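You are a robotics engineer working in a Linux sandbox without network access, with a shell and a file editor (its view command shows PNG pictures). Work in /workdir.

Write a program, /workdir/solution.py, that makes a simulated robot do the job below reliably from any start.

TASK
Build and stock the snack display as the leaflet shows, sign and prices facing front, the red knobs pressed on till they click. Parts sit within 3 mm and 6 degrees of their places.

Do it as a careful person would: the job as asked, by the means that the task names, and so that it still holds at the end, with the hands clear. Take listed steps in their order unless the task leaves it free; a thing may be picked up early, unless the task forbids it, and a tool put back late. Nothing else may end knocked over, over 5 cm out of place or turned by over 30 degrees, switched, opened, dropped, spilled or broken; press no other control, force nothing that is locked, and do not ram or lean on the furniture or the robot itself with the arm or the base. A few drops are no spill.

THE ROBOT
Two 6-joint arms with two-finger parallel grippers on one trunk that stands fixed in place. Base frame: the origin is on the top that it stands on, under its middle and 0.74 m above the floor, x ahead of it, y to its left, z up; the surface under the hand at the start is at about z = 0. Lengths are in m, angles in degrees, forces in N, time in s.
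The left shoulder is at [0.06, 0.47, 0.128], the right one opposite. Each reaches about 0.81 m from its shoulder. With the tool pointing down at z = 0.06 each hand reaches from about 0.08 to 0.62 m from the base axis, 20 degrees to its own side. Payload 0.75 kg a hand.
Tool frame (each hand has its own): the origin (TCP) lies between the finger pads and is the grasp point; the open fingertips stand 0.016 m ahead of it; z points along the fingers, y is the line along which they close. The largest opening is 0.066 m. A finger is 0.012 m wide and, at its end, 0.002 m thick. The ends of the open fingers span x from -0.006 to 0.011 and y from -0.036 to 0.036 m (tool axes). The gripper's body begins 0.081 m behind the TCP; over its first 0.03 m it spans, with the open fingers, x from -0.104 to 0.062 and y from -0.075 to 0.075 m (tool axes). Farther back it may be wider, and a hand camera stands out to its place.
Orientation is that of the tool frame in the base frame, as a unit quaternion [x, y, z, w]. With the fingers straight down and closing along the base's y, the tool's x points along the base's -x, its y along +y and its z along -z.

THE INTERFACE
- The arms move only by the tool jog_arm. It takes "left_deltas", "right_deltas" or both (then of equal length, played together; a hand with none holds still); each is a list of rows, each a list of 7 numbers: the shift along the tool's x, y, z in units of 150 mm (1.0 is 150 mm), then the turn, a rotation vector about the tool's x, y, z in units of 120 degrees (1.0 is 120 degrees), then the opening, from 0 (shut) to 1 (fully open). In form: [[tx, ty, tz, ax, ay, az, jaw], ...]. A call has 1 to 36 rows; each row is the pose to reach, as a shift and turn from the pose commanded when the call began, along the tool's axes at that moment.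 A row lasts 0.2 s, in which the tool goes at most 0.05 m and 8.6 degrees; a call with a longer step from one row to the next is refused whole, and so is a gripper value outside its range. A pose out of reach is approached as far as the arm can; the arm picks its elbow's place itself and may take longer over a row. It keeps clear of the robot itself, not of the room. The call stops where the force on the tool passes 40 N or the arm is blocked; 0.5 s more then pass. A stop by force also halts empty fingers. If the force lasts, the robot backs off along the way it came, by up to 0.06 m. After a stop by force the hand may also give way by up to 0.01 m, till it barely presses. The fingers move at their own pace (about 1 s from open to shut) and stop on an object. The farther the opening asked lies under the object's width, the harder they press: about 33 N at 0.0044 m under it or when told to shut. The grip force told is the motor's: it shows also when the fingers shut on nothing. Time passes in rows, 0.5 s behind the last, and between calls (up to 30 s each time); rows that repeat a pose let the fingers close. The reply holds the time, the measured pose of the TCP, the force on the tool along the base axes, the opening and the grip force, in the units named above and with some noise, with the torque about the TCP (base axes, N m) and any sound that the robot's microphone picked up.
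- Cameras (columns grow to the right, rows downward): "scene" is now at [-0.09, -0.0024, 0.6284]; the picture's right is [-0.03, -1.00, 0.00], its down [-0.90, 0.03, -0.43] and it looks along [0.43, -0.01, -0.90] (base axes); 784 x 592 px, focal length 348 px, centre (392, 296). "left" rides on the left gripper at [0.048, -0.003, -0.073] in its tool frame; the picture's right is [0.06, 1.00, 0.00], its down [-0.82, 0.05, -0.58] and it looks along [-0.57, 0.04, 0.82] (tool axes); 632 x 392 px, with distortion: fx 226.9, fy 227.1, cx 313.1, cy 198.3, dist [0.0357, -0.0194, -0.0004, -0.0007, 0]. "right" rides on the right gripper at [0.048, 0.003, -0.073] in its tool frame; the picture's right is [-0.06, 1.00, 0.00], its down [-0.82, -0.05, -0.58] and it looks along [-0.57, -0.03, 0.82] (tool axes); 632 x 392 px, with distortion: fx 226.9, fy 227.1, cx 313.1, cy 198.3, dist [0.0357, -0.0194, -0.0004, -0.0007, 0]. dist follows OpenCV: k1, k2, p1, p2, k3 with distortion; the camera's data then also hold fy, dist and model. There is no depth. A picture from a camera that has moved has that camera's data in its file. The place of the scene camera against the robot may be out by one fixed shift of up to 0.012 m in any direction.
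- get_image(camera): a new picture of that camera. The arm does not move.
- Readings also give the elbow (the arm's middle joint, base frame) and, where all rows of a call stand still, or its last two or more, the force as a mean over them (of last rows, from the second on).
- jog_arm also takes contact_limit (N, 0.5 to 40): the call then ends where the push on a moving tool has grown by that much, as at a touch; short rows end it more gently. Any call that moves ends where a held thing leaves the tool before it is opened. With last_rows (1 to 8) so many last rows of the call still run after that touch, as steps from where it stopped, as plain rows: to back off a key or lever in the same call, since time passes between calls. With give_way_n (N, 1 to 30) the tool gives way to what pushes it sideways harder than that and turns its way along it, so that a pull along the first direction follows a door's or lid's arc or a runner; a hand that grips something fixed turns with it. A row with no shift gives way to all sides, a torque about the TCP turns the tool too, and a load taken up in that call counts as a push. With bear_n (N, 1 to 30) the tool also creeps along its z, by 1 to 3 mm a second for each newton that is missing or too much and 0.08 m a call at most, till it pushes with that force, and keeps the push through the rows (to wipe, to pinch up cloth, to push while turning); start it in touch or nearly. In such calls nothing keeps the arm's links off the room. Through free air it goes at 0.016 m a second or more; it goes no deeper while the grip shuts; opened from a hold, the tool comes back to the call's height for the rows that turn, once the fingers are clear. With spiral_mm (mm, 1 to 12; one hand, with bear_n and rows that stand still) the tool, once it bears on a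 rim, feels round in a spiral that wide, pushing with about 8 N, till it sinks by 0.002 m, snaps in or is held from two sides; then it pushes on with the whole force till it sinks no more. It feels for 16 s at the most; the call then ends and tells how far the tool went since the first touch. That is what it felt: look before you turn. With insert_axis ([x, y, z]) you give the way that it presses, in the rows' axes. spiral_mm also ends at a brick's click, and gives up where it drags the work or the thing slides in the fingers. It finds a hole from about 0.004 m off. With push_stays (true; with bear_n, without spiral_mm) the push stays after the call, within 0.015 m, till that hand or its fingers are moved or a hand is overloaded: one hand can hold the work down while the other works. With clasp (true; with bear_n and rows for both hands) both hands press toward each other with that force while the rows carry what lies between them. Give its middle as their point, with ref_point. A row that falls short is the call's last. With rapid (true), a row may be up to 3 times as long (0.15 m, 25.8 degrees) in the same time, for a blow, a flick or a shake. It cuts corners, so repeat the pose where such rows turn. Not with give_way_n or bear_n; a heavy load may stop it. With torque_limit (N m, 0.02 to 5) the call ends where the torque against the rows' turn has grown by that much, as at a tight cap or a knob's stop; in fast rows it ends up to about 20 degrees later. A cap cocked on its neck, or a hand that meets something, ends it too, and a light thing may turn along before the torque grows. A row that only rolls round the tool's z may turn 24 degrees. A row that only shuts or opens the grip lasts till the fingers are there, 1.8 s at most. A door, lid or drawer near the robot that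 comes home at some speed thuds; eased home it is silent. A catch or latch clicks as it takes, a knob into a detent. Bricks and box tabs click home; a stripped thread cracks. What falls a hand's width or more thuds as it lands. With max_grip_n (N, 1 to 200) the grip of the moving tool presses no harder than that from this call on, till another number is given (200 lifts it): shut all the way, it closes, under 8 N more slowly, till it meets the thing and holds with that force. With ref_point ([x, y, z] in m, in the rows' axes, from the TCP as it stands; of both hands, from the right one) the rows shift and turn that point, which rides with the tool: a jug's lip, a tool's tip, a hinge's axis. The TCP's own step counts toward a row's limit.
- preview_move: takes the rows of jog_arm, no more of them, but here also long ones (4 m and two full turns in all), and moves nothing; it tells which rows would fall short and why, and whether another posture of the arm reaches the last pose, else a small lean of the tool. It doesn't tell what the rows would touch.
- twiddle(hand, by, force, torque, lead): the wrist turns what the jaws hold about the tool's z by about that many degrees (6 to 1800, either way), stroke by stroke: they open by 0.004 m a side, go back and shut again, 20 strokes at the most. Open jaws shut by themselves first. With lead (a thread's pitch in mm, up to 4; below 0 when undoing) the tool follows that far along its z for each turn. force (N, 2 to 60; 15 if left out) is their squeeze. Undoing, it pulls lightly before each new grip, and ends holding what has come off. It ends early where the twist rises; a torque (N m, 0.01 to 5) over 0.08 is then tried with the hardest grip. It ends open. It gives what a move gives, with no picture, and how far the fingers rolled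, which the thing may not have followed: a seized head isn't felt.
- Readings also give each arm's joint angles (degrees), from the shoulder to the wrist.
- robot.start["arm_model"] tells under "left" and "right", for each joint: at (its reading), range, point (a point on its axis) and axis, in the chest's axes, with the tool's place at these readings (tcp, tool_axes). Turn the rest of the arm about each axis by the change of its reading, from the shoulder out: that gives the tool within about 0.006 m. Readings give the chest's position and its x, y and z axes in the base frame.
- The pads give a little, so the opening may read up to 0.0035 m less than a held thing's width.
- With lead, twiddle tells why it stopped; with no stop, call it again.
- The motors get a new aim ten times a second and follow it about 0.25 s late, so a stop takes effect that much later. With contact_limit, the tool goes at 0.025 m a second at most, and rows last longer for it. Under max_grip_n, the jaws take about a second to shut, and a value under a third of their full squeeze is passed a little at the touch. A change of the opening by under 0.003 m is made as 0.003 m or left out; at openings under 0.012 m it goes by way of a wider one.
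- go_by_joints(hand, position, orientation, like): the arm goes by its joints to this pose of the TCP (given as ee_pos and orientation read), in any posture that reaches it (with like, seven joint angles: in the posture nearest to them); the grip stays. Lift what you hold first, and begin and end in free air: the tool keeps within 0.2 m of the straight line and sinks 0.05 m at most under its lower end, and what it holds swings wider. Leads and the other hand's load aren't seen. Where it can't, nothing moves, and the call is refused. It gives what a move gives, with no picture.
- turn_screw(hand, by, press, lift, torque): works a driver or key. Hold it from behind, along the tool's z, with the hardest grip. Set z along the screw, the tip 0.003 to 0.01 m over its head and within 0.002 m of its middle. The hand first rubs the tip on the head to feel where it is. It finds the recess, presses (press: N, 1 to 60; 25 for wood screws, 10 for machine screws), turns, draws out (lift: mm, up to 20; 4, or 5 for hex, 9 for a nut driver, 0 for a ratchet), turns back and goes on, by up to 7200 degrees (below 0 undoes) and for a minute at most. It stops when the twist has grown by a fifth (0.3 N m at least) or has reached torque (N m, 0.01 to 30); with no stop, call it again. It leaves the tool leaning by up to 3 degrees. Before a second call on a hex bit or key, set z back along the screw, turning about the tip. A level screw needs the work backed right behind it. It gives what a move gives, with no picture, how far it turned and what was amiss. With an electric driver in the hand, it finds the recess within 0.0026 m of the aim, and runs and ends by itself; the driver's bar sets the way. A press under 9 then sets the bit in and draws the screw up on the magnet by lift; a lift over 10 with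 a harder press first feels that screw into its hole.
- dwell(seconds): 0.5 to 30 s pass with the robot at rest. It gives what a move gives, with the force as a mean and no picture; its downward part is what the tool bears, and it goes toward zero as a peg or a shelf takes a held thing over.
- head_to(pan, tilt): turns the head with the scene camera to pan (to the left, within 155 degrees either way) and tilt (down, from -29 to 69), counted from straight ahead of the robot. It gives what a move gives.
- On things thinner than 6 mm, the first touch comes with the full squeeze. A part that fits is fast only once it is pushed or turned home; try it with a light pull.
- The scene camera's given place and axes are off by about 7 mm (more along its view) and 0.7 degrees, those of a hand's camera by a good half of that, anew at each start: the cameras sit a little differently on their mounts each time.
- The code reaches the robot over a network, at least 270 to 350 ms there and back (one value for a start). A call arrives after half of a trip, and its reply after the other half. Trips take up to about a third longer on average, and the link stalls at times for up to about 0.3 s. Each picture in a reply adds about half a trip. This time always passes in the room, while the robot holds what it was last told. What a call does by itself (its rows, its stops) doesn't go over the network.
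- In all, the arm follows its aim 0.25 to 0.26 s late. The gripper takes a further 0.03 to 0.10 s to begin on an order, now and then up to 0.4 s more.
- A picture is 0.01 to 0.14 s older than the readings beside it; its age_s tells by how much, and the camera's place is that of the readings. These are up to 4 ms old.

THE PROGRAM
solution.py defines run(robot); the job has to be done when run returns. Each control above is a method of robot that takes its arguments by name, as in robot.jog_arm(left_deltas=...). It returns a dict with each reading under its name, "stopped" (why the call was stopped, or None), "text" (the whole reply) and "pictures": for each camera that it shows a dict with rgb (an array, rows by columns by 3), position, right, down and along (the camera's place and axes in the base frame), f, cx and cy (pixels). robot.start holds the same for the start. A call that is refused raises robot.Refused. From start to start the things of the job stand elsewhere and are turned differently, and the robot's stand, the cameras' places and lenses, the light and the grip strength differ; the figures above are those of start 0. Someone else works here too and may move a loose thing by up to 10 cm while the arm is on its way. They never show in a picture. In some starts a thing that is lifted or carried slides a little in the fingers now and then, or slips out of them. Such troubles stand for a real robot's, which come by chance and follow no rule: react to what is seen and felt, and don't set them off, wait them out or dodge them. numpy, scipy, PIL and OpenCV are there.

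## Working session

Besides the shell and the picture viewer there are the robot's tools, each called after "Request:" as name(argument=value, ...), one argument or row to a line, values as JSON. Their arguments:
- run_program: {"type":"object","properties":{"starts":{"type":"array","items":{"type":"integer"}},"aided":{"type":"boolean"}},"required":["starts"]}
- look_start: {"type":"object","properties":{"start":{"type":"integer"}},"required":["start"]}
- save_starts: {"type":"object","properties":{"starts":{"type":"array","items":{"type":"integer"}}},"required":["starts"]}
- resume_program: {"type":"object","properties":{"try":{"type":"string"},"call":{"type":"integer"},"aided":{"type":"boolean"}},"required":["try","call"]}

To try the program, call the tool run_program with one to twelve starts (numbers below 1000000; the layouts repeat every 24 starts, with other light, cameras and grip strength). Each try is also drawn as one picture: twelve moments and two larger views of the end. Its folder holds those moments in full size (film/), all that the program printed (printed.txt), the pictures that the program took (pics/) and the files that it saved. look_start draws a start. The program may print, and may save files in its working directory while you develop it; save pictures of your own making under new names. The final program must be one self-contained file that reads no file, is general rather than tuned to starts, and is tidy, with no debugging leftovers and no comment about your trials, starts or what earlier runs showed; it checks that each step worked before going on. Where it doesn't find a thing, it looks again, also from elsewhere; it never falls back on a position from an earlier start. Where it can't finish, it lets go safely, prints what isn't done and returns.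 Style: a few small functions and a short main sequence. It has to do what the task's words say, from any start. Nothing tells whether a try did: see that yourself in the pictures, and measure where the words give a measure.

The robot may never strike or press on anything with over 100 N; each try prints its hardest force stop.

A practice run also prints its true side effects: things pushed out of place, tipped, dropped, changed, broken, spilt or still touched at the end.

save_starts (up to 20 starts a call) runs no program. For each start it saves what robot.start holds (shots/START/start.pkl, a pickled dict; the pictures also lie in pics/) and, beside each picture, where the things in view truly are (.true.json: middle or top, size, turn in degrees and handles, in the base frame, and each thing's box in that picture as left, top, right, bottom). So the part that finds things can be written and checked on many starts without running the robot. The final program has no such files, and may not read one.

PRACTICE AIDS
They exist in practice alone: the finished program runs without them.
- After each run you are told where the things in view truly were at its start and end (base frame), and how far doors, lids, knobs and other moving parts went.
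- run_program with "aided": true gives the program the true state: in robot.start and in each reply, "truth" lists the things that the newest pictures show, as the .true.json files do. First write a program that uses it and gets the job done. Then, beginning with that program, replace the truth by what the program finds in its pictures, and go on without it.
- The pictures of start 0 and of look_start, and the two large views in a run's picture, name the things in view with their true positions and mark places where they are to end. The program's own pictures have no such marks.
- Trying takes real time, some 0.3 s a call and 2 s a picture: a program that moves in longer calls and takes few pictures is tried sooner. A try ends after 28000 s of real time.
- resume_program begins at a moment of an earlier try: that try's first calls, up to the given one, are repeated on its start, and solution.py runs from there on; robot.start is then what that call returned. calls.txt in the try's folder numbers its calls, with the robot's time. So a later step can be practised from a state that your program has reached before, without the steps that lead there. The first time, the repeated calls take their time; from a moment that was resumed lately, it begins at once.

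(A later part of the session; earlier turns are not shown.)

```bash
cd /workdir && cat src/d_vision.py src/e_world.py
```

```text
# ---------------------------------------------------------------- pictures, and the fit of an outline to them

TABLE_RGB, TABLE_HUE = np.array([178, 130, 85], np.float32), 51
# Each colour as ramps (rises from, to; falls from, to) over hue in degrees, chroma and log brightness.
ANY = (-1e4, -1e3, 1e3, 1e4)
TINTS = {
    'pink': ((-60, -45, -10, 0), (0.25, 0.5, 1.4, 1.7), ANY),
    'red': ((-12, -4, 18, 30), (0.65, 1.0, 8, 9), ANY),
    'yellow': ((60, 68, 92, 100), (0.6, 0.9, 8, 9), ANY),
    'green': ((100, 112, 155, 170), (0.25, 0.45, 8, 9), ANY),
    'blue': ((180, 195, 245, 260), (0.1, 0.3, 8, 9), ANY),
    'white': (ANY, (-2, -1, 0.16, 0.26), (4.65, 4.95, 8, 9)),
    'black': (ANY, (-2, -1, 0.16, 0.28), (0, 1, 4.8, 5.1)),
    'tan': ((54, 60, 78, 88), (0.18, 0.3, 0.75, 1.0), (4.0, 4.4, 8, 9)),
    'table': ((28, 38, 54, 59), (0.2, 0.3, 0.65, 0.8), (3.9, 4.3, 8, 9)),
}


def ramp(values, a, b, c, d):
    return np.clip(np.minimum((values - a) / (b - a), (d - values) / (d - c)), 0, 1)


def hue_chroma_light(rgb):
    log = np.log(rgb + 8)
    a, b = log[..., 0] - log[..., 1] - 0.02, log[..., 1] - log[..., 2] - 0.05
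    return (np.arctan2(b, a) / DEG + 90) % 360 - 90, np.hypot(a, b), log.max(-1)


def wooden(rgb, around, leeway):
    hue, chroma, light = hue_chroma_light(rgb)
    return (abs(hue - around) < leeway) & (abs(chroma - 0.46) < 0.22) & (light > 4.3)


def table_hue(rgb):
    """The hue of the table near each pixel, which drifts with the light."""
    hue, around = hue_chroma_light(rgb)[0], TABLE_HUE
    for leeway in (13, 8, 7):
        wood = wooden(rgb, around, leeway).astype(np.float32)
        around = (cv2.GaussianBlur(wood * hue, (0, 0), 8) + 0.02 * TABLE_HUE) / (cv2.GaussianBlur(wood, (0, 0), 8) + 0.02)
    return around


def lookup(image, pixels):
    """Interpolates an image at a table of pixels."""
    pixels = pixels.astype(np.float32)
    return cv2.remap(image, pixels[..., 0], pixels[..., 1], cv2.INTER_LINEAR, borderMode=cv2.BORDER_REPLICATE)


def pose_of_picture(data):
    return pose(Rotation.from_matrix(np.array([data['right'], data['down'], data['along']]).T), data['position'])


class Picture:
    """An undistorted picture, balanced so that the table has its usual colour."""

    def __init__(self, data, camera):
        self.camera, self.focal, self.centre = camera, data['f'], np.array([data['cx'], data['cy']])
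        rgb = data['rgb']
        if 'dist' in data:
            lens, plain = (np.array([[self.focal, 0, data['cx']], [0, fy, data['cy']], [0, 0, 1]]) for fy in (data['fy'], self.focal))
            maps = cv2.initUndistortRectifyMap(lens, np.array(data['dist']), None, plain, rgb.shape[1::-1], cv2.CV_32FC1)
            rgb = cv2.remap(rgb, *maps, cv2.INTER_CUBIC, borderMode=cv2.BORDER_REPLICATE)
        rgb = cv2.GaussianBlur(rgb.astype(np.float32), (0, 0), 0.7)
        small = cv2.resize(rgb, None, fx=0.25, fy=0.25, interpolation=cv2.INTER_AREA)
        for leeway in (18, 9):
            wood = wooden(small * camera.gain, TABLE_HUE, leeway) & (small[..., 0] < 245)
            if wood.mean() > 0.12:
                camera.gain = TABLE_RGB / np.median(small[wood], 0)
        self.rgb, self.size = rgb * camera.gain, np.array(rgb.shape[1::-1])
        hue, chroma, light = hue_chroma_light(cv2.GaussianBlur(self.rgb, (0, 0), 0.7))
        drift = cv2.resize(table_hue(small * camera.gain), tuple(self.size)) - TABLE_HUE
        self.colours = hue - drift * (abs(hue - 60) < 30), chroma, light
        ray = unit(TABLE_RGB)
        self.vivid = 2 * self.rgb - (self.rgb @ ray)[..., None] * ray
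        self.covered, self.cache = np.zeros(rgb.shape[:2], np.uint8), {}

    def tint(self, colour):
        """How much each pixel looks like the colour."""
        if colour not in self.cache:
            self.cache[colour] = np.prod([ramp(v, *r) for v, r in zip(self.colours, TINTS[colour])], 0).astype(np.float32)
        return self.cache[colour]

    def softened(self, colour, scale):
        if (colour, scale) not in self.cache:
            self.cache[colour, scale] = cv2.GaussianBlur(np.dstack([self.vivid, self.tint(colour)]), (0, 0), 0.5 * scale)
        return self.cache[colour, scale]

    def project(self, points):
        return self.centre + self.focal * points[..., :2] / np.maximum(points[..., 2:], 0.01)

    def shows(self, pixels, border=5):
        inside = np.all((pixels > border) & (pixels < self.size - 1 - border), -1)
        column, row = np.moveaxis(np.where(inside[..., None], pixels, 0).round().astype(int), -1, 0)
        return inside & (self.covered[row, column] == 0)


def contrast(a, b):
    """Colour difference, as it would be in good light."""
    return norm(a - b) * 200 / (70 + (a + b).sum(-1) / 6)


def behind(planes, eye, points, margin):
    """Which points a convex solid, grown by margin, hides from the eye."""
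    slope = (points - eye) @ planes[:, :3].T + 1e-12
    share = (planes[:, 3] + margin - planes[:, :3] @ eye) / slope
    return np.where(slope < 0, share, 0).max(1).clip(0) < np.where(slope > 0, share, 1).min(1).clip(None, 1)


class Outline:
    """The points of a shape's edges that a picture can show, with their pixels and outward normals."""

    def __init__(self, picture, shape, M, screens=(), gap=3.0):
        eye = inv(M)[:3, 3]
        facing = (shape.normals * (eye - shape.points)[:, None]).sum(-1) > 0
        rim = facing[:, 0] != facing[:, 1]
        k = np.nonzero(rim | (facing.all(1) & shape.sharp))[0]
        seen = carry(M, shape.points[k])
        along = picture.project(seen + shape.steps[k] @ M[:3, :3].T) - picture.project(seen)
        walked = np.floor(np.cumsum(np.minimum(norm(along) / gap, 1)))
        keep = (np.diff(walked, prepend=0) > 0) & (seen[:, Z] > 0.02)
        k, seen, along = k[keep], seen[keep], along[keep]
        keep = np.ones(len(k), bool)
        for planes in shape.planes:
            keep &= ~behind(planes, eye, shape.points[k], -0.2 * MM)
        self.whole = max(keep.sum(), 1)
        keep &= picture.shows(picture.project(seen))
        for planes, N, margin in screens:
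            keep[keep] = ~behind(planes, N[:3, 3], carry(N, seen[keep]), margin)
        k, seen, along = k[keep], seen[keep], along[keep]
        self.points, self.pixels, self.outer = shape.points[k], picture.project(seen), rim[k] & shape.painted[k]
        across = unit(along)[:, ::-1] * [1, -1]
        outward = picture.project(seen + MM * shape.normals[k].sum(1) @ M[:3, :3].T) - self.pixels
        self.normals = across * np.where((across * outward).sum(1) < 0, -1, 1)[:, None]
        ray = np.c_[self.normals, -(self.normals * seen[:, :2]).sum(1) / seen[:, Z]] * picture.focal / seen[:, 2:] @ M[:3, :3]
        self.slopes = np.c_[ray, np.cross(self.points, ray)]
        if not shape.turns:
            self.slopes[:, 5] = 0

    def __len__(self):
        return len(self.points)


def agreement(picture, colour, outline, poses, scale):
    """For each pose, how well the outline lies on edges that have the part's colour inside."""
    pixels = picture.project(carry(poses, outline.points))
    inner, outer = (lookup(picture.softened(colour, scale), pixels + s * (scale + 0.4) * outline.normals) for s in (-1, 1))
    edge = contrast(inner[..., :3], outer[..., :3])
    edge /= edge + 30
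    marks = np.where(outline.outer, edge * (0.3 + 0.7 * inner[..., 3]) + 0.6 * (inner[..., 3] - outer[..., 3]), 0.8 * edge)
    return np.where(picture.shows(pixels, 2), marks, 0.25).mean(-1)


def search(picture, shape, colour, M, cov, screens, draws=500):
    """Narrows a cloud of poses, drawn from the doubt about M, down on the best agreement; returns the step from M."""
    values, vectors = np.linalg.eigh(cov)
    root = vectors * np.sqrt(values.clip(0))
    mean, spread = np.zeros(6), np.eye(6) * 2.0
    for _ in range(7):
        outline = Outline(picture, shape, M @ motion(root @ mean), screens, 4.0)
        if len(outline) < 8:
            break
        scatter = np.median(norm(outline.slopes @ root @ np.linalg.cholesky(spread)))
        if scatter < 0.6:
            break
        cloud = RANDOM.multivariate_normal(mean, spread, draws, method='cholesky')
        thickness = picture.focal * 2 * np.median(shape.blocks[:, 3:5].min(1)) / carry(M, shape.middle[None])[0, Z]
        scale = int(2 ** np.clip(np.round(np.log2(min(scatter / 2.5, thickness / 4))), 0, 3))
        marks = agreement(picture, colour, outline, M @ motion(cloud @ root.T), scale) - 0.004 * (cloud ** 2).sum(1)
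        best = cloud[np.argsort(-marks)[:draws // 25]]
        weights = np.linspace(1, 0.1, len(best)) ** 2
        mean = np.average(best, 0, weights)
        spread = 1.3 * np.cov(best.T, aweights=weights) + 0.06 * spread
    return root @ mean


def nearest_edges(picture, outline, reach):
    """How far along its normal each outline point finds an edge, and how clear that is."""
    offsets = np.arange(-reach - 1.5, reach + 1.6, 0.5)
    lines = outline.pixels[:, None] + offsets[:, None] * outline.normals[:, None]
    beside = (outline.normals[:, ::-1] * [1, -1])[:, None]
    profile = sum(lookup(picture.vivid, lines + k * beside) for k in (-1, 0, 1)) / 3
    rise = norm(profile[:, 4:] - profile[:, :-4])
    before, here, after = rise[:, :-2], rise[:, 1:-1], rise[:, 2:]
    strength = contrast(profile[:, 5:-1], profile[:, 1:-5]) * (here >= before) * (here > after)
    at = np.arange(len(outline)), (strength / (strength + 25) * np.exp(-0.5 * (offsets[3:-3] / (0.6 * reach)) ** 2)).argmax(1)
    between = (before[at] - after[at]) / (before[at] - 2 * here[at] + after[at] - 1e-6)
    return offsets[3:-3][at[1]] + 0.25 * between.clip(-1, 1), ((strength[at] - 5) / 15).clip(0, 1)


class Fit:
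    """The pose near M in which a shape's outline matches a picture, and what that tells beyond the prior."""

    NOISE, SWELL, FLOOR = 0.7, 0.3, doubt(0.12, 0.12, 0.08, 0.08)

    def __init__(self, picture, shape, colour, M, cov, screens=(), draws=500):
        self.step = search(picture, shape, colour, M, cov, screens, draws) if draws else np.zeros(6)
        self.quality = self.shown = self.count = 0
        for reach in (4, 3, 2, 2):
            self.outline = outline = Outline(picture, shape, M @ motion(self.step), screens)
            if len(outline) < 8:
                return
            weights = self.settle(outline, *nearest_edges(picture, outline, reach), reach, cov)
        self.pose = M @ motion(self.step)
        self.count, self.shown, self.edges = len(outline), len(outline) / outline.whole, weights.mean()
        inside = lookup(picture.tint(colour), (outline.pixels - 2 * outline.normals)[None])[0]
        self.paint = inside[outline.outer].mean() if outline.outer.any() else 0.5
        self.quality = self.edges * min(1, 0.3 + self.paint)
        self.surprise = self.step @ np.linalg.solve(cov + np.linalg.inv(self.information + 1e-3 * np.eye(6)), self.step)

    def settle(self, outline, distances, clarity, reach, cov):
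        """Robust least squares on the edges; all outer edges may swell together, as blur and glare make them."""
        slopes = np.c_[outline.slopes, outline.outer]
        aims = distances + outline.slopes @ self.step
        swell = 0.0
        for _ in range(5):
            weights = clarity / (1 + ((aims - slopes @ np.r_[self.step, swell]) / (0.45 * reach)) ** 2) ** 2
            H, b = (slopes.T * weights) @ slopes / self.NOISE ** 2, (slopes.T * weights) @ aims / self.NOISE ** 2
            H[6, 6] += self.SWELL ** -2
            information, pull = H[:6, :6] - np.outer(H[6, :6], H[6, :6]) / H[6, 6], b[:6] - H[6, :6] * b[6] / H[6, 6]
            self.step = cov @ np.linalg.solve(np.eye(6) + information @ cov, pull)
            swell = (b[6] - H[6, :6] @ self.step) / H[6, 6]
        damping = np.linalg.inv(np.eye(6) + information @ self.FLOOR)
        self.information, self.pull = damping @ information, damping @ pull
        return weights


# ---------------------------------------------------------------- the things in the room, and the survey that finds them

def balls(rows):
    return np.array(rows, float) * MM


PALM_BALLS = balls([(-2, y, -92, 21) for y in (-60, -36, -12, 12, 36, 60)] + [
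    (-14, 0, -113, 31), (20, 0, -97, 12), (34, 0, -85, 9), (52, 0, -82, 13), (-74, 0, -112, 29), (-98, 0, -112, 28),
    (-50, 0, -122, 22), (-5, 0, -155, 40), (0, 0, -200, 42)])
FINGER_BALLS = balls([(x, 1, 15, 1) for x in (1, 5, 9.5)] + [(x, 2.9, 8, 2.3) for x in (-1, 4.5, 10)]
                     + [(x, 5, 0, 3.5) for x in (-2.5, 4, 10.5)] + [(x, 7.5, -10, 5) for x in (-5, 3, 11)]
                     + [(x, 10.8, -22, 7) for x in (-7.5, 2, 11.5)] + [(x, 14, -35, 9.5) for x in (-11, 1, 12)]
                     + [(x, 18, z, 13) for x in (-16, 0, 15) for z in (-52, -68)])
BODY_BLOCKS = np.array([post(45, 0, 30), post(32, 0, 700)]
                       + [b for s in (-1, 1) for b in (post(105, 0, 25, 60, s * 470), post(70, 0, 165, 60, s * 470), block(160, 110, 0, 60, -70, s * 470))])
RESTING = {kind: [np.eye(4)] + [spin(axis, angle * DEG) for axis, angle in others] for kind, others in {
    'plinth': (), 'mast': [(X, 91)], 'header': [(X, 90), (X, -90), (X, 180)], 'knob': [(X, 105)], 'riser': [(X, 90)],
    'shelf': [(X, 90), (X, 180)], 'bag': [(X, 90), (Y, 90)], 'tag': [(X, 90), (X, -90), (X, 180), (Y, 90), (Y, -90)]}.items()}


PRINTS = {'tag': (11, 7, (18, 25), (5, 9)), 'header': (45, 3, (36, 46), (23, 28))}
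PALM = slice(len(PALM_BALLS))
FINGERS, LINKS = slice(PALM.stop, PALM.stop + 2 * len(FINGER_BALLS)), slice(-11, -2)


def finger_frames(width):
    return [shift(y=width / 2), np.diag([1.0, -1, 1, 1]) @ shift(y=width / 2)]


def arm_balls(side, q, width):
    """Middles and radii of balls that hold an arm; the palm's come first, then the fingers', then the links'."""
    frames = links(side, q)
    hand = np.vstack([PALM_BALLS[:, :3]] + [carry(T, FINGER_BALLS[:, :3]) for T in finger_frames(width)])
    forearm, upper = np.outer(np.linspace(0, 0.26, 7), [0, 0, 1]), np.outer([0.29, 0.22, 0.15, 0.08], [0, 0, 1])
    return (np.concatenate([carry(frames[-1], hand), carry(frames[2], forearm), carry(frames[1], upper)], -2),
            np.r_[PALM_BALLS[:, 3], FINGER_BALLS[:, 3], FINGER_BALLS[:, 3], np.full(11, 0.04)])


def lay(shape, T):
    """Shifts a turned shape so that it rests on the table, its middle over the origin."""
    middle = carry(T, shape.middle[None])[0]
    return shift(-middle[X], -middle[Y], -carry(T, shape.corners)[:, Z].min()) @ T


class Camera(Frame):
    def __init__(self, belief, parent, local, cov):
        super().__init__(belief, parent, local, cov)
        self.nominal, self.gain = local, np.ones(3, np.float32)


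class World:
    def __init__(self, joints, pictures):
        self.belief = belief = Filter()
        self.tools = {side: Tool(belief, side, joints[side]) for side in SIDES}
        self.widths = dict.fromkeys(SIDES, OPENING)
        self.cameras = {side: Camera(belief, tool, inv(tool.pose()) @ pose_of_picture(pictures[side]), doubt(3, 4, 0.4, 0.4))
                        for side, tool in self.tools.items()}
        self.cameras['scene'] = Camera(belief, None, pose_of_picture(pictures['scene']), doubt(8, 10, 0.7, 0.7))
        self.parts = [Part(belief, *entry) for entry in KIT]
        self.plinth, self.leaflet_foot = self.parts[0], None

    def known(self, but=()):
        return [part for part in self.parts if part.known and part not in but]

    def picture(self, name, data):
        camera = self.cameras[name]
        picture = Picture(data, camera)
        if camera.parent:
            camera.parent.move_to(inverse(name, pose_of_picture(data) @ inv(camera.nominal)))
        else:
            camera.local, camera.nominal = pose_of_picture(data) @ inv(camera.nominal) @ camera.local, pose_of_picture(data)
            self.cover_robot(picture)
        return picture

    def align_camera(self, picture):
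        """Finds how a hand's camera sits on its mount, from the outline of the fingers."""
        tool = picture.camera.parent
        M, rows, cov = self.belief.relation(tool, picture.camera)
        fit = Fit(picture, fingers(self.widths[tool.side]), 'black', M, cov)
        if fit.count and fit.edges > 0.3:
            damping = np.linalg.inv(np.eye(6) + fit.information @ doubt(0.6, 0.6, 0.5, 0.5))
            self.belief.update(rows, damping @ fit.information, damping @ fit.pull)

    def cover_robot(self, picture):
        """Marks the pixels of the scene picture that the robot may fill."""
        M = inv(picture.camera.pose())
        for side, tool in self.tools.items():
            middles, radii = arm_balls(side, tool.q, self.widths[side])
            for seen, radius in zip(carry(M, middles), radii):
                if seen[Z] > 0.1:
                    cv2.circle(picture.covered, picture.project(seen).astype(int), int(picture.focal * (radius + 0.012) / seen[Z]), 1, -1)
        for x, y, z, dx, dy, dz, radius in np.delete(BODY_BLOCKS, 1, 0):
            corners = faces_of(prism(rect(2 * dx, 2 * dy, x, y, radius) / MM, 0, 2 * dz / MM))[0].reshape(-1, 3)
            cv2.fillConvexPoly(picture.covered, cv2.convexHull(picture.project(carry(M, corners)).astype(np.int32)), 1)

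    def screens(self, picture, part, reach=0.4):
        """The convex solids that may stand between the camera and a part."""
        C, found = picture.camera.pose(), []
        for other in self.known([part]):
            N = inv(other.pose()) @ C
            if norm(other.middle() - part.middle()) < reach:
                axes = np.vstack([np.eye(3), -np.eye(3)])
                found += [(np.c_[axes, axes @ b[:3] + np.tile(b[3:6], 2)], N, -0.4 * MM) for b in other.shape.blocks]
        tool = picture.camera.parent
        if tool:
            found += [(planes, picture.camera.local, 1.0 * MM) for planes in fingers(self.widths[tool.side]).planes]
        return found

    def fit(self, picture, part, draws=500):
        M, _, cov = self.belief.relation(part, picture.camera)
        return Fit(picture, part.shape, part.colour, M, cov, self.screens(picture, part), draws)

    def accept(self, picture, part, fit):
        self.belief.update(self.belief.relation(part, picture.camera)[1], fit.information, fit.pull)
        if part.kind in PRINTS and not part.parent:
            part.print_votes += self.print_vote(picture, part)
            if part.print_votes < 0:
                part.print_votes *= -1
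                part.turn(spin(Z, np.pi))

    def print_vote(self, picture, part):
        """Above 0 where the face in view agrees with the believed front: print is paler than the bare colour beside it."""
        M, (half_width, y, printed, bare) = inv(picture.camera.pose()) @ part.pose(), PRINTS[part.kind]
        eye = inv(M)[:3, 3]
        front, squareness, chromas = -np.sign(eye[Y]), abs(unit(eye - part.shape.middle)[Y]), []
        for heights in (printed, bare):
            points = np.stack(np.meshgrid(np.linspace(-half_width, half_width, 12), -front * y, np.linspace(*heights, 4)), -1).reshape(-1, 3)
            seen = carry(M, points * MM)
            shown = picture.shows(picture.project(seen))
            for planes, N, margin in self.screens(picture, part):
                shown &= ~behind(planes, N[:3, 3], carry(N, seen), margin + 2 * MM)
            if shown.mean() < 0.6 or squareness < 0.25:
                return 0.0
            chromas.append(np.ptp(np.log(lookup(picture.rgb, picture.project(seen[shown])[None])[0].mean(0) + 8)))
        part.paleness = 1 - chromas[0] / chromas[1]
        return front * np.clip((1 - chromas[0] / chromas[1] - 0.1) / 0.1, -1, 1) * min(0.5 * squareness / norm(eye), 1.5)

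    def track(self, picture, subjects=()):
        """Fits the known parts in view; tells for each whether it is there, or leaves it out where the picture cannot tell."""
        views, verdicts = [], {}
        for part in self.known():
            outline = Outline(picture, part.shape, inv(picture.camera.pose()) @ part.pose(), self.screens(picture, part))
            if len(outline) > 15 and (part in subjects or len(outline) > 0.3 * outline.whole):
                views.append((len(outline) * (2 if part in subjects else 1), part))
        parts = [part for _, part in sorted(views, key=lambda view: -view[0])]
        parts = [part for k, part in enumerate(parts) if k < 8 or part in subjects or not picture.camera.parent]
        for part in parts + [part for part in parts if part in subjects]:
            if not verdicts.get(part):
                fit = part.fit = self.fit(picture, part)
                if fit.count and fit.edges > 0.42 and fit.paint > 0.25 * (part.kind != 'plinth') and fit.surprise < 40:
                    self.accept(picture, part, fit)
                    verdicts[part] = True
                elif fit.count > 25 and fit.shown > 0.2:
                    verdicts[part] = False
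        return verdicts


def on_table(picture, pixels):
    C = picture.camera.pose()
    rays = np.c_[(pixels - picture.centre) / picture.focal, np.ones(len(pixels))] @ C[:3, :3].T
    return C[:3, 3] - rays * C[Z, 3] / rays[:, 2:]


def find_leaflet(picture):
    """The pixels of the two ends of the leaflet's foot: the near edge of the large white patch beyond the parts."""
    cell = 4 * MM
    grid = np.stack(np.meshgrid(np.arange(0.4, 1.0, cell), np.arange(-0.6, 0.6, cell), [0], indexing='ij'), -1)[:, :, 0]
    pixels = picture.project(carry(inv(picture.camera.pose()), grid))
    white = lookup(picture.tint('white') + picture.tint('black'), pixels) * picture.shows(pixels) > 0.5
    white = cv2.morphologyEx(white.astype(np.uint8), cv2.MORPH_CLOSE, np.ones((3, 3)))
    _, labels, stats, _ = cv2.connectedComponentsWithStats(cv2.morphologyEx(white, cv2.MORPH_OPEN, np.ones((5, 5))))
    bright = [lookup(picture.tint('white'), pixels)[labels == k].sum() * (stats[k, 1] + stats[k, 3] > 0.45 / cell) for k in range(1, len(stats))]
    if not bright or max(bright) * cell ** 2 < 0.02:
        return None
    hull = cv2.convexHull(grid[labels == 1 + np.argmax(bright)][:, :2].astype(np.float32))[:, 0]
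    a, b = min(zip(hull, np.roll(hull, -1, 0)), key=lambda ends: ends[1][Y] - ends[0][Y] + 2 * abs(ends[1][X] - ends[0][X]) + 2 * ends[0][X])
    ends = hull[abs((hull - a) @ (unit(b - a)[::-1] * [1, -1])) < 0.02]
    ends = a + np.outer(np.sort((ends - a) @ unit(b - a))[[0, -1]], unit(b - a))
    return picture.project(carry(inv(picture.camera.pose()), np.c_[ends, [0, 0]]))


def leaflet_block(world):
    """The pose and block that hold the leaning leaflet."""
    left, right = on_table(*world.leaflet_foot)
    T = shift(*(left + right) / 2) @ spin(Z, np.arctan2(*(right - left)[1::-1])) @ spin(X, -18 * DEG)
    return T, block(norm(right - left) / MM + 30, 150, -5, 325, y=70)


def free_table(world, step):
    """A grid over the table top."""
    grid = np.stack(np.meshgrid(np.arange(-0.08, 0.72, step), np.arange(-0.62, 0.62, step), [0]), -1).reshape(-1, 3)
    if world.leaflet_foot:
        T, b = leaflet_block(world)
        local = carry(inv(T), grid)
        grid = grid[(abs(local[:, X]) > b[3] + 0.2 * local[:, Y]) | (local[:, Y] < -0.012)]
    return grid


def likely_poses(picture, evidence, shape, resting, grid, count):
    """The places and turns on the table in which the shape covers the most evidence."""
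    M = inv(picture.camera.pose())
    samples = shape.points[RANDOM.choice(len(shape.points), 60)] * 0.85 + shape.middle * 0.15
    evidence = evidence - 0.8 * cv2.blur(evidence.clip(0), (int(1500 * np.ptp(shape.corners, axis=0)[Y]) + 15,) * 2)
    found = []
    for k, rest in enumerate(resting):
        rest = lay(shape, rest)
        middles = picture.project(carry(M, grid + carry(rest, shape.middle[None])))
        near = lookup(cv2.dilate(cv2.blur(evidence, (3, 3)), np.ones((9, 9))), middles[:len(middles) // 2 * 2].reshape(2, -1, 2)).ravel() > 0.2
        places = grid[:len(near)][near & picture.shows(middles[:len(near)])]
        places = places[RANDOM.permutation(len(places))[:2500]]
        turns = [0] if not shape.turns and not k else np.arange(0, 360 if k or shape.turns == 1 else 180, 10) * DEG
        for T in spin(Z, turns) @ rest if len(places) else ():
            pixels = picture.project(carry(M, places[:, None] + carry(T, samples)))
            marks = (lookup(evidence, pixels) * picture.shows(pixels)).mean(1)
            found += [(marks[i], shift(*places[i]) @ T) for i in np.argsort(-marks)[:60]]
    chosen = []
    for mark, T in sorted(found, key=lambda entry: -entry[0]):
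        if mark < 0.02 or len(chosen) == count:
            break
        if all(norm(carry(T, shape.middle[None]) - carry(U, shape.middle[None])) > 0.018 or norm(step_of(inv(U) @ T)[3:]) > 25 * DEG for U in chosen):
            chosen.append(T)
    return chosen


def erase(image, picture, part):
    for hull in part.shape.hulls:
        ring = cv2.convexHull(picture.project(carry(inv(picture.camera.pose()) @ part.pose(), hull)).round().astype(np.int32))
        cv2.fillConvexPoly(image, ring, 0)
        cv2.polylines(image, [ring], True, 0, 3)


def detect(world, picture, part, upright=True, least=0.45):
    """Looks for a part anywhere on the table, among the pixels that no known part explains."""
    evidence = picture.tint(part.colour) - picture.tint('table')
    positive = evidence.clip(0)
    for other in world.known([part]):
        erase(positive, picture, other)
    evidence = positive + evidence.clip(None, 0)
    screens, C, fits = world.screens(picture, part, np.inf), picture.camera.pose(), []
    grid = free_table(world, 0.008 if part.kind == 'plinth' else 0.004)
    for T in likely_poses(picture, evidence, part.shape, RESTING[part.kind][:1 if upright else None], grid, 6):
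        A = adjoint(inv(T) @ shift(*carry(T, part.shape.middle[None])[0]))
        fit = Fit(picture, part.shape, part.colour, inv(C) @ T, A @ doubt(4, 1.5, 0.4, 7) @ A.T, screens, 150)
        if fit.count:
            fresh = lookup(positive, (fit.outline.pixels - 2 * fit.outline.normals)[None])[0][fit.outline.outer].mean()
            fits.append((fit.edges * min(1, 1.5 * fresh) * min(1, 0.4 + fit.shown), fit))
    mark, fit = max(fits, key=lambda entry: entry[0], default=(0, None))
    part.mark = mark
    if mark < least:
        return False
    T = C @ fit.pose
    rest = min((lay(part.shape, R) for R in RESTING[part.kind]), key=lambda R: norm(R[Z, :3] - T[Z, :3]))
    turn = T[:3, :3] @ rest[:3, :3].T
    part.stand(shift(*carry(T, part.shape.middle[None])[0, :2]) @ spin(Z, np.arctan2(turn[Y, X], turn[X, X])) @ rest, 30, 20)
    world.accept(picture, part, retarget(fit, inv(C) @ part.pose()))
    return True


def retarget(fit, M):
    """States a fit's finding relative to another prior pose."""
    fit.pull = fit.pull - fit.information @ (fit.step - step_of(inv(M) @ fit.pose))
    return fit
```

```bash
cd /workdir && cat src/f_plan.py src/g_arm.py
```

```text
# ---------------------------------------------------------------- planning: grips, places to regrip, and ways between them

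LIFT, PICK_PLAY, PUT_PLAY, REGRIP = 35 * MM, 7 * MM, 2.5 * MM, 2.5
ALIKE = {kind: spin(Z, np.arange(0, 360, 360 if kind in PRINTS else 180 if shape.turns else 15) * DEG) for kind, shape in SHAPES.items()}


class Grip:
    """A pose of the tool on a part, with the fingers' opening there, and how far back they are clear of the part."""

    def __init__(self, kind, pose, width, cost):
        self.pose, self.width, self.cost = pose, width, cost
        points = carry(inv(pose), SHAPES[kind].points)
        between = abs(points[:, X] - 2 * MM) < 10 * MM - 0.3 * points[:, Z].clip(-0.06, 0)
        self.back = np.clip(26 * MM - points[between, Z].min(), 25 * MM, 60 * MM)
        self.sound = np.all(Room([(inv(pose), b) for b in SHAPES[kind].blocks]).gaps(PALM_BALLS[:, :3]) > PALM_BALLS[:, 3] + 4 * MM)


def hold(width, spots, ahead, headings, leans, cost=0.0, best=0):
    """Grips that pinch the spots (x, z) with the fingers' point ahead of the TCP; with a lean above 0 the camera is on top."""
    return [(shift(x * MM, 0, z * MM) @ spin(Z, heading * DEG) @ spin(Y, np.pi + lean * DEG) @ shift(-2 * MM, 0, -ahead * MM),
             width * MM, cost + ((lean - best) / 50) ** 2) for x, z in spots for heading in headings for lean in leans]


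def both(x, z):
    return [(-x, z), (x, z)]


LEANS, SLIGHT = range(-60, 61, 10), range(-30, 31, 10)
HOLDS = {
    'mast': hold(18, [(0, 75), (0, 100), (0, 130)], 0, [0], range(40, 91, 10), best=60)
            + hold(18, [(0, 130)], 0, [0], range(-70, -39, 10), 2, best=-50) + hold(12, [(0, 195)], 0, [0], LEANS, 1),
    'header': hold(6, [(0, 40)], 0, [0, 180], LEANS) + hold(6, both(35, 40), 0, [0, 180], LEANS, 0.3) + hold(6, both(65, 40), 0, [0, 180], LEANS, 1),
    'knob': hold(27, [(0, 18.5)], 3, [0], LEANS),
    'riser': hold(28, [(0, 30)], 3, [0], LEANS),
    'shelf': hold(40, [(0, 16)], 5, [0], LEANS) + hold(40, both(33, 16), 5, [0], LEANS, 0.3) + hold(40, both(66, 16), 5, [0], LEANS, 3)
             + hold(13, both(33, 20), 8, [90], SLIGHT, 1) + hold(27.5, both(106.25, 20), 8, [90], SLIGHT, 4),
    'bag': hold(52, [(0, 45)], 5, [90], LEANS) + hold(52, [(0, 68)], 8, [90], LEANS, 0.3) + hold(26, [(0, 33)], 5, [0], LEANS, 0.5)
           + hold(3.3, [(0, 76.5)], 11, [0], range(-50, 51, 10), 2),
    'tag': hold(36, [(0, 25)], 8, [90, 270], LEANS) + hold(36, [(0, 27)], 11, [90, 270], range(-15, 16, 5), 1) + hold(14, [(0, 25)], 8, [0, 180], LEANS, 0.3),
}


def opening_for(width, play):
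    return min(width + 2 * play, OPENING)


class Room:
    """The blocks that a moving arm has to keep clear of."""

    def __init__(self, placed):
        blocks = np.array([b for _, b in placed])
        self.frames = inv(np.array([T for T, _ in placed]) @ shift(*blocks[:, :3].T)).astype(np.float32)
        self.halves, self.radii = blocks[:, None, 3:6].astype(np.float32), blocks[:, 6:].astype(np.float32)

    @classmethod
    def of(cls, world, but=()):
        placed = [(np.eye(4), b) for b in BODY_BLOCKS] + [(part.pose(), b) for part in world.known(but) for b in part.shape.blocks]
        return cls(placed + [leaflet_block(world)] if world.leaflet_foot else placed)

    def distances(self, points, chosen):
        beyond = abs(carry(self.frames[chosen], points.astype(np.float32))) - self.halves[chosen]
        x, y, z = beyond[..., X] + self.radii[chosen], beyond[..., Y] + self.radii[chosen], beyond[..., Z]
        flat = np.hypot(x.clip(0), y.clip(0)) + np.minimum(np.maximum(x, y), 0) - self.radii[chosen]
        return np.hypot(flat.clip(0), z.clip(0)) + np.minimum(np.maximum(flat, z), 0)

    def gaps(self, points):
        """How far each point is from the nearest block, as long as that is under 0.08 m."""
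        flat = points.reshape(-1, 3)
        middle = flat.mean(0)
        near = self.distances(middle[None], slice(None))[:, 0] < norm(flat - middle).max() + 0.08
        return self.distances(flat, near).min(0, initial=1).reshape(points.shape[:-1])


def arm_gaps(room, side, q, width, floor=0.0):
    """The least gap of the palm and links, and that of the fingers."""
    middles, radii = arm_balls(side, q, width)
    gaps = [np.minimum(room.gaps(middles[..., k, :]), middles[..., k, Z] - floor) - radii[k] for k in (PALM, FINGERS, LINKS)]
    return np.minimum(gaps[0].min(-1), gaps[2].min(-1)), gaps[1].min(-1)


def strain(q):
    """Grows towards the ends of the joints' ranges, and has no end beyond them."""
    near = np.exp(-np.minimum(q - JOINT_LOW, JOINT_HIGH - q).clip(0) / (np.array([3, 5, 10, 10, 8, 10]) * DEG)).sum(-1)
    return np.where(within_limits(q), near, np.inf)


GRIPS = {kind: [grip for grip in (Grip(kind, *entry) for entry in entries) if grip.sound] for kind, entries in HOLDS.items()}


class Use:
    """How a hand takes or leaves a part at a place: with which grip, from which side of the part, and at what cost."""

    def __init__(self, side, grip, turn=None, cost=np.inf):
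        self.side, self.grip, self.turn, self.cost = side, grip, turn, cost


def readings(world, side, T):
    tool = world.tools[side]
    return inverse(side, T) - tool.offsets(tool.q)


def rate(world, room, part, place, side, grip, rise=LIFT, play=PICK_PLAY):
    """The best way to use a grip at a place: free and easy on the joints, also on the ways back and up."""
    T = place @ ALIKE[part.kind] @ grip.pose
    stations = np.stack([T, T @ shift(z=-grip.back / 2), T @ shift(z=-grip.back), shift(z=rise / 2) @ T, shift(z=rise) @ T], 1)
    q = readings(world, side, stations)
    costs = strain(q).max(1) + np.where(np.ptp(q, axis=1).max(1) < 60 * DEG, 0, np.inf)
    chosen = np.argsort(costs)[:np.isfinite(costs).sum()][:12]
    if not len(chosen):
        return Use(side, grip)
    palm, tips = (gaps.min(1) for gaps in arm_gaps(room, side, inverse(side, stations[chosen]), opening_for(grip.width, play)))
    costs = np.where((palm > 3 * MM) & (tips > 0), costs[chosen] + 3 * np.exp(-abs(palm) / (10 * MM)) + 3 * np.exp(-abs(tips) / (2 * MM)), np.inf)
    return Use(side, grip, ALIKE[part.kind][chosen[costs.argmin()]], costs.min())


class Move:
    """One hand takes the part, and leaves it at its seat or at a spot on the table."""

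    def __init__(self, cost, take, leave, spot=None):
        self.cost, self.side, self.grip, self.pick_turn, self.put_turn, self.spot = cost, take.side, take.grip, take.turn, leave.turn, spot


def cheapest(options):
    return min(options, key=lambda option: option.cost)


def plan_move(world, part, goal, rise):
    """The next move that gets a part to its goal, by way of a free spot on the table if no one grip suits both ends."""
    room, choices = Room.of(world, [part]), list(itertools.product(SIDES, GRIPS[part.kind]))
    takes = [rate(world, room, part, part.pose(), *choice) for choice in choices]
    leaves = [rate(world, room, part, goal, *choice, rise, PUT_PLAY) for choice in choices]
    for take, leave in zip(takes, leaves):
        take.cost, leave.cost = take.cost + 0.3 * take.grip.cost, 2 * leave.cost + 0.7 * leave.grip.cost
    if np.isinf(cheapest(leaves).cost):
        raise Trouble(f'no hand can bring the {part} to its place')
    if np.isinf(cheapest(takes).cost):
        raise Trouble(f'no hand can take the {part}')
    best = cheapest(Move(take.cost + leave.cost, take, leave) for take, leave in zip(takes, leaves))
    for _ in range(4):
        if best.cost > cheapest(takes).cost + cheapest(leaves).cost + REGRIP + 1.5:
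            best = cheapest([best] + regrips(world, room, part, takes, leaves))
        if best.cost < FAR_FETCHED:
            break
    if np.isinf(best.cost):
        raise Trouble(f'there is no room to grip the {part} anew')
    return best


FAR_FETCHED = 50


def regrips(world, room, part, takes, leaves):
    """Moves to free spots, each with the cost of going on from there; a spot that leads no further is a last resort."""
    spots, ends = free_spots(world, room, part), []
    for uses in (takes, leaves):
        uses = [use for use in uses if np.isfinite(use.cost)]
        places = spots[:, None] @ ALIKE[part.kind][::1 + len(ALIKE[part.kind]) // 8]
        ends.append((uses, np.array([use.cost + strain(readings(world, use.side, places @ use.grip.pose)).min(1) for use in uses])))
    detour = FAR_FETCHED + 20 * norm(spots[:, :3, 3] - world.plinth.middle())
    hopes = ends[0][1].min(0) + np.minimum(ends[1][1].min(0), detour) + RANDOM.exponential(0.5, len(spots))
    moves = []
    for k in np.argsort(hopes)[:min(14, np.isfinite(hopes).sum())]:
        best = []
        for uses, costs in ends:
            rated = [(uses[i], rate(world, room, part, spots[k], uses[i].side, uses[i].grip)) for i in np.argsort(costs[:, k] + RANDOM.random(len(uses)))[:7]]
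            best.append(min(((far.cost + here.cost, far, here) for far, here in rated), key=lambda entry: entry[0]))
        moves.append(Move(best[0][0] + REGRIP + min(best[1][0], detour[k]), *best[0][1:], spots[k]))
    return moves


def free_spots(world, room, part, count=400):
    """Upright poses of the part on the table with free room around it, drawn mostly from where both arms reach."""
    grid = free_table(world, 0.01)
    grid = grid[(grid[:, X] > 0.05) & (grid[:, X] < 0.6) & (abs(grid[:, Y]) < 0.44)]
    grid = grid[np.argsort(abs(grid[:, Y]) - RANDOM.gumbel(0, 0.1, len(grid)))[:4 * count]]
    spots = shift(*grid.T) @ spin(Z, RANDOM.uniform(0, 2 * np.pi, len(grid)))
    foot = part.shape.outline[part.shape.outline[:, Z] < 8 * MM][::2]
    return spots[room.gaps(carry(spots, foot)).min(1) > 15 * MM][:count]


def viewpoints(world, side, target, count, toward=None):
    """Easy, free poses of the hand, well apart, from which its camera sees a point ahead of the fingers."""
    turns = spin(Z, RANDOM.uniform(0, 2 * np.pi, 600)) @ spin(Y, np.pi + RANDOM.uniform(-50, 40, 600) * DEG)
    T = shift(*target) @ turns @ shift(x=-0.005, z=-RANDOM.uniform(0.12, 0.25, 600))
    q = inverse(side, T)
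    T, q = T[strain(q) < 0.7], q[strain(q) < 0.7]
    clear = np.minimum(*arm_gaps(Room.of(world), side, q, OPENING, 0.075)) > 45 * MM if len(q) else []
    T, q, chosen = T[clear], q[clear], []
    costs = strain(q) + 0.2 * norm(q - world.tools[side].q) + 3 * norm(T[:, :3, 3] - target) + 2 * (1 + T[:, Z, Z])
    for _ in range(min(count, len(q))):
        chosen.append(costs.argmin())
        costs = costs + 3 * np.exp(-norm(q - q[chosen[-1]]) / (45 * DEG))
    return T[chosen]


class Route:
    """Finds a way through the joints' space that keeps the arm and its load clear of everything."""

    MARGIN = 25 * MM

    def __init__(self, world, side, width, load=None, floor=0.075):
        self.side, self.width, self.floor, self.room = side, width, floor, Room.of(world, [load])
        self.cargo = carry(load.local, load.shape.outline) if load else None

    def gaps(self, q):
        gaps = np.minimum(*arm_gaps(self.room, self.side, q, self.width, self.floor))
        if self.cargo is not None:
            points = carry(forward(self.side, q), self.cargo)
            gaps = np.minimum(gaps, np.minimum(self.room.gaps(points), points[..., Z] - self.floor + 0.03).min(-1))
        return gaps

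    def free(self, a, b):
        q = np.linspace(a, b, 2 + int(abs((b - a) * [1, 1, 0.9, 0.5, 0.5, 0.3]).sum() / (2.2 * DEG)))
        for some in (q[len(q) // 2:][:1], *np.array_split(q, 1 + len(q) // 12)):
            tips = forward(self.side, some)[:, :3, 3]
            needed = np.min([gap + 0.25 * norm(tips - end) - 0.002 for end, gap in self.ends], 0).clip(None, self.MARGIN)
            if np.any(self.gaps(some) < needed):
                return False
        return True

    def way_out(self, q, direction):
        """The straight way from a posture, along a direction, till the hand is well clear."""
        path = inverse(self.side, shift(*np.outer(np.arange(0, 0.14, 0.01), direction).T) @ forward(self.side, q))
        path = path[:np.argmin(np.r_[True, within_limits(path[1:]) & (abs(np.diff(path, axis=0)).max(1) < 12 * DEG), False])]
        gaps = self.gaps(path).clip(None, 0.8 * self.MARGIN)
        gaps = gaps[:np.argmax(np.r_[gaps < min(gaps[0], 4 * MM) - 2 * MM, True])]
        return list(path[:1 + np.argmax(gaps > gaps.max() - 2 * MM)])

    def detour(self, start, goal):
        """A random posture near the way from start to goal, mostly higher and drawn in."""
        while True:
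            share = RANDOM.choice([0, 1, RANDOM.random()])
            q = start + share * (goal - start)
            if RANDOM.random() < 0.5:
                q = inverse(self.side, shift(*RANDOM.normal([0, 0.02 * SIDES[self.side], 0.07], 0.05)) @ forward(self.side, q))
            else:
                q = q + RANDOM.normal([0, -14, 0, 0, 0, 0], [10, 12, 15, 15, 15, 15]) * DEG
            if within_limits(q):
                return q

    def between(self, start, goal):
        """Grows a tree from each end till they meet, and returns the waypoints after start."""
        self.ends = [(forward(self.side, q)[:3, 3], self.gaps(q[None])[0]) for q in (start, goal)]
        if self.free(start, goal):
            return [goal]
        trees, found = ([[start]], [[goal]]), []
        for attempt in range(400):
            q = self.detour(start, goal)
            joined = []
            for tree in trees:
                nearest = sorted(tree, key=lambda branch: length(branch + [q]) + norm(branch[-1] - q))[:3]
                joined.append(next((branch for branch in nearest if self.free(branch[-1], q)), None))
                tree += [joined[-1] + [q]] if joined[-1] else []
            if all(joined):
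                found.append(joined[0] + [q] + joined[1][::-1])
            if len(found) > 2 or (found and attempt > 40):
                return min(found, key=length)[1:]
        raise Trouble(f'the {self.side} arm finds no free way')


def length(path):
    return norm(np.diff(path, axis=0)).sum()


# ---------------------------------------------------------------- moving an arm

class Arm:
    """Drives one arm by its joint readings. Each joint trails its aim by some slack, so the aims lead by as much."""

    SLACK = np.array([0.2, 1.1, 0.45, 0.3, 0.45, 0.3]) * DEG

    def __init__(self, robot, world, side):
        self.robot, self.world, self.side, self.tool = robot, world, side, world.tools[side]
        self.aim, self.slack, self.ways = self.tool.q.copy(), self.SLACK.copy(), np.zeros(6)
        self.jaw, self.load, self.reply = 1.0, None, robot.start

    def jog(self, aims, **options):
        """Plays the aims as rows; returns why the arm stopped short, if it did."""
        while len(aims):
            steps = step_of(inv(forward(self.side, self.aim)) @ forward(self.side, aims[:36]))
            count = np.argmax(np.r_[norm(steps[:, 3:]) > 160 * DEG, True])
            rows = np.c_[steps[:, :3] / 0.15, steps[:, 3:] / (120 * DEG), np.full(len(steps), self.jaw)][:count]
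            self.reply = reply = self.robot.jog_arm(**{f'{self.side}_deltas': rows.tolist()}, **options)
            self.tool.move_to(joints_in(reply, self.side))
            self.world.widths[self.side] = reply[f'{self.side}_width']
            reason = reply['stopped'] or next((key for key in reply if 'out of reach' in key), None)
            if reason:
                self.aim, self.ways = self.tool.q.copy(), np.zeros(6)
                return reason
            self.aim, aims = aims[count - 1], aims[count:]
        return None

    def rows_through(self, aims, pace):
        """Spreads the way through the aims over rows that are short enough."""
        rows = []
        for a, b in zip([self.aim] + aims, aims):
            shares = np.linspace(0, 1, 40)
            T = forward(self.side, a + np.outer(shares, b - a))
            steps = step_of(inv(T[:-1]) @ T[1:])
            walked = np.r_[0, np.cumsum(np.maximum(norm(steps[:, :3]) / 0.046, norm(steps[:, 3:]) / (8 * DEG)) + 1e-9)] / pace
            rows += list(a + np.outer(np.interp(np.linspace(0, walked[-1], 2 + int(walked[-1]))[1:], walked, shares), b - a))
        return np.array(rows)

    def follow(self, path, pace=1.0, free=True, **options):
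        """Takes the joints through the readings in path and leaves them at ease; in free air, it also learns the slack."""
        start, path = self.tool.q, np.array(path)
        if not np.isfinite(path).all():
            raise Trouble(f'the {self.side} arm cannot reach that far')
        moves = np.diff(np.vstack([start, path]), axis=0)
        ways = np.sign(moves) * (abs(moves) > 0.015 * DEG)
        aims = list(np.vstack([start, path]) + np.vstack([ways[:1], ways]) * self.slack)
        reason = self.jog(self.rows_through(aims + aims[-1:] * 2 + [path[-1]], pace), **options)
        if free and not reason:
            ways, short = ways[-1], path[-1] - self.tool.q
            moved = ways * (self.tool.q - (path[-1] - moves[-1])) > 0.05 * DEG
            turned = moved & (ways * self.ways < 0) & (abs(path - start).max() < 6 * DEG)
            self.slack = (self.slack + 0.25 * turned * ways * short).clip(0.3 * self.SLACK, 2.5 * self.SLACK)
            self.aim = np.where(moved, self.tool.q + 0.25 * turned * ways * short, self.aim - 0.7 * short * abs(ways))
            self.ways = np.where(moved, ways, self.ways)
        return reason

    def must_follow(self, path, pace=1.0):
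        reason = self.follow(path, pace)
        if reason:
            raise Trouble(f'the {self.side} arm was {reason}')

    def line(self, T, step=12 * MM, start=None):
        """The readings along the straight line to a true pose of the tool."""
        here = self.tool.pose() if start is None else start
        way = step_of(inv(here) @ T)
        count = 1 + int(max(norm(way[:3]) / step, norm(way[3:]) / (4 * DEG)))
        return [self.tool.reading_for(here @ motion(way * k / count)) for k in range(1, count + 1)]

    def settle(self, T, within):
        """Goes straight to a pose, and corrects till it is there."""
        for _ in range(4):
            off = step_of(inv(self.tool.pose()) @ T)
            if norm(off[:3]) < within and norm(off[3:]) < within / 0.12:
                return
            self.must_follow(self.line(T))

    def travel(self, T, floor=0.075):
        """Backs out of where it is, and goes round everything till it stands clear on the way in to a pose."""
        route, goal = Route(self.world, self.side, self.world.widths[self.side], self.load, floor), self.tool.reading_for(T)
        if not np.isfinite(goal).all():
            raise Trouble(f'the {self.side} arm cannot reach that far')
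        offsets = [self.tool.offsets(q) for q in (self.tool.q, goal)]
        out, back = (route.way_out(q + offset, np.eye(3)[Z] if self.load else -forward(self.side, q + offset)[:3, Z])
                     for q, offset in zip((self.tool.q, goal), offsets))
        self.must_follow([q - self.tool.offsets(q) for q in out[1:] + route.between(out[-1], back[-1])])

    def park(self, floor=0.075):
        T = shift(0.25, 0.45 * SIDES[self.side], 0.28) @ spin(Y, np.pi)
        if abs(inverse(self.side, T) - self.tool.q).max() > 10 * DEG:
            self.travel(T, floor)

    def rise(self):
        """Lifts the hand over the tallest part, before anything is known of the table."""
        q = self.tool.q.copy()
        while forward(self.side, q)[Z, 3] < 0.28:
            q[1] -= DEG
        self.must_follow([q])

    def grip(self, width, **options):
        """Moves the fingers alone, and returns their opening."""
        self.jaw = width / OPENING
        self.jog(np.array([self.aim] * 2), **options)
        return self.world.widths[self.side]

    def hold(self, part, grip):
        """Lets a part ride on the hand; the pads have centred and squared it."""
        part.attach(self.tool)
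        part.loosen(np.diag(np.square([0.5 * MM, 4 * MM, 0.5 * MM, 3 * DEG, 1 * DEG, 4 * DEG])), self.tool.pose())
        A = adjoint(grip)
        part.pin(self.tool, inv(grip), A @ np.diag(np.square([9 * MM, 0.5 * MM, 9 * MM, 0.7 * DEG, 9 * DEG, 0.7 * DEG])) @ A.T)
        self.load = part

    def release(self, width, play):
        self.load = None
        self.grip(opening_for(width, play))

    def back_off(self, distance):
        self.must_follow(self.line(self.tool.pose() @ shift(z=-distance)))


def joints_in(reply, side):
    return inverse(side, pose(Rotation.from_quat(reply[f'{side}_orientation']), reply[f'{side}_ee_pos']))
```

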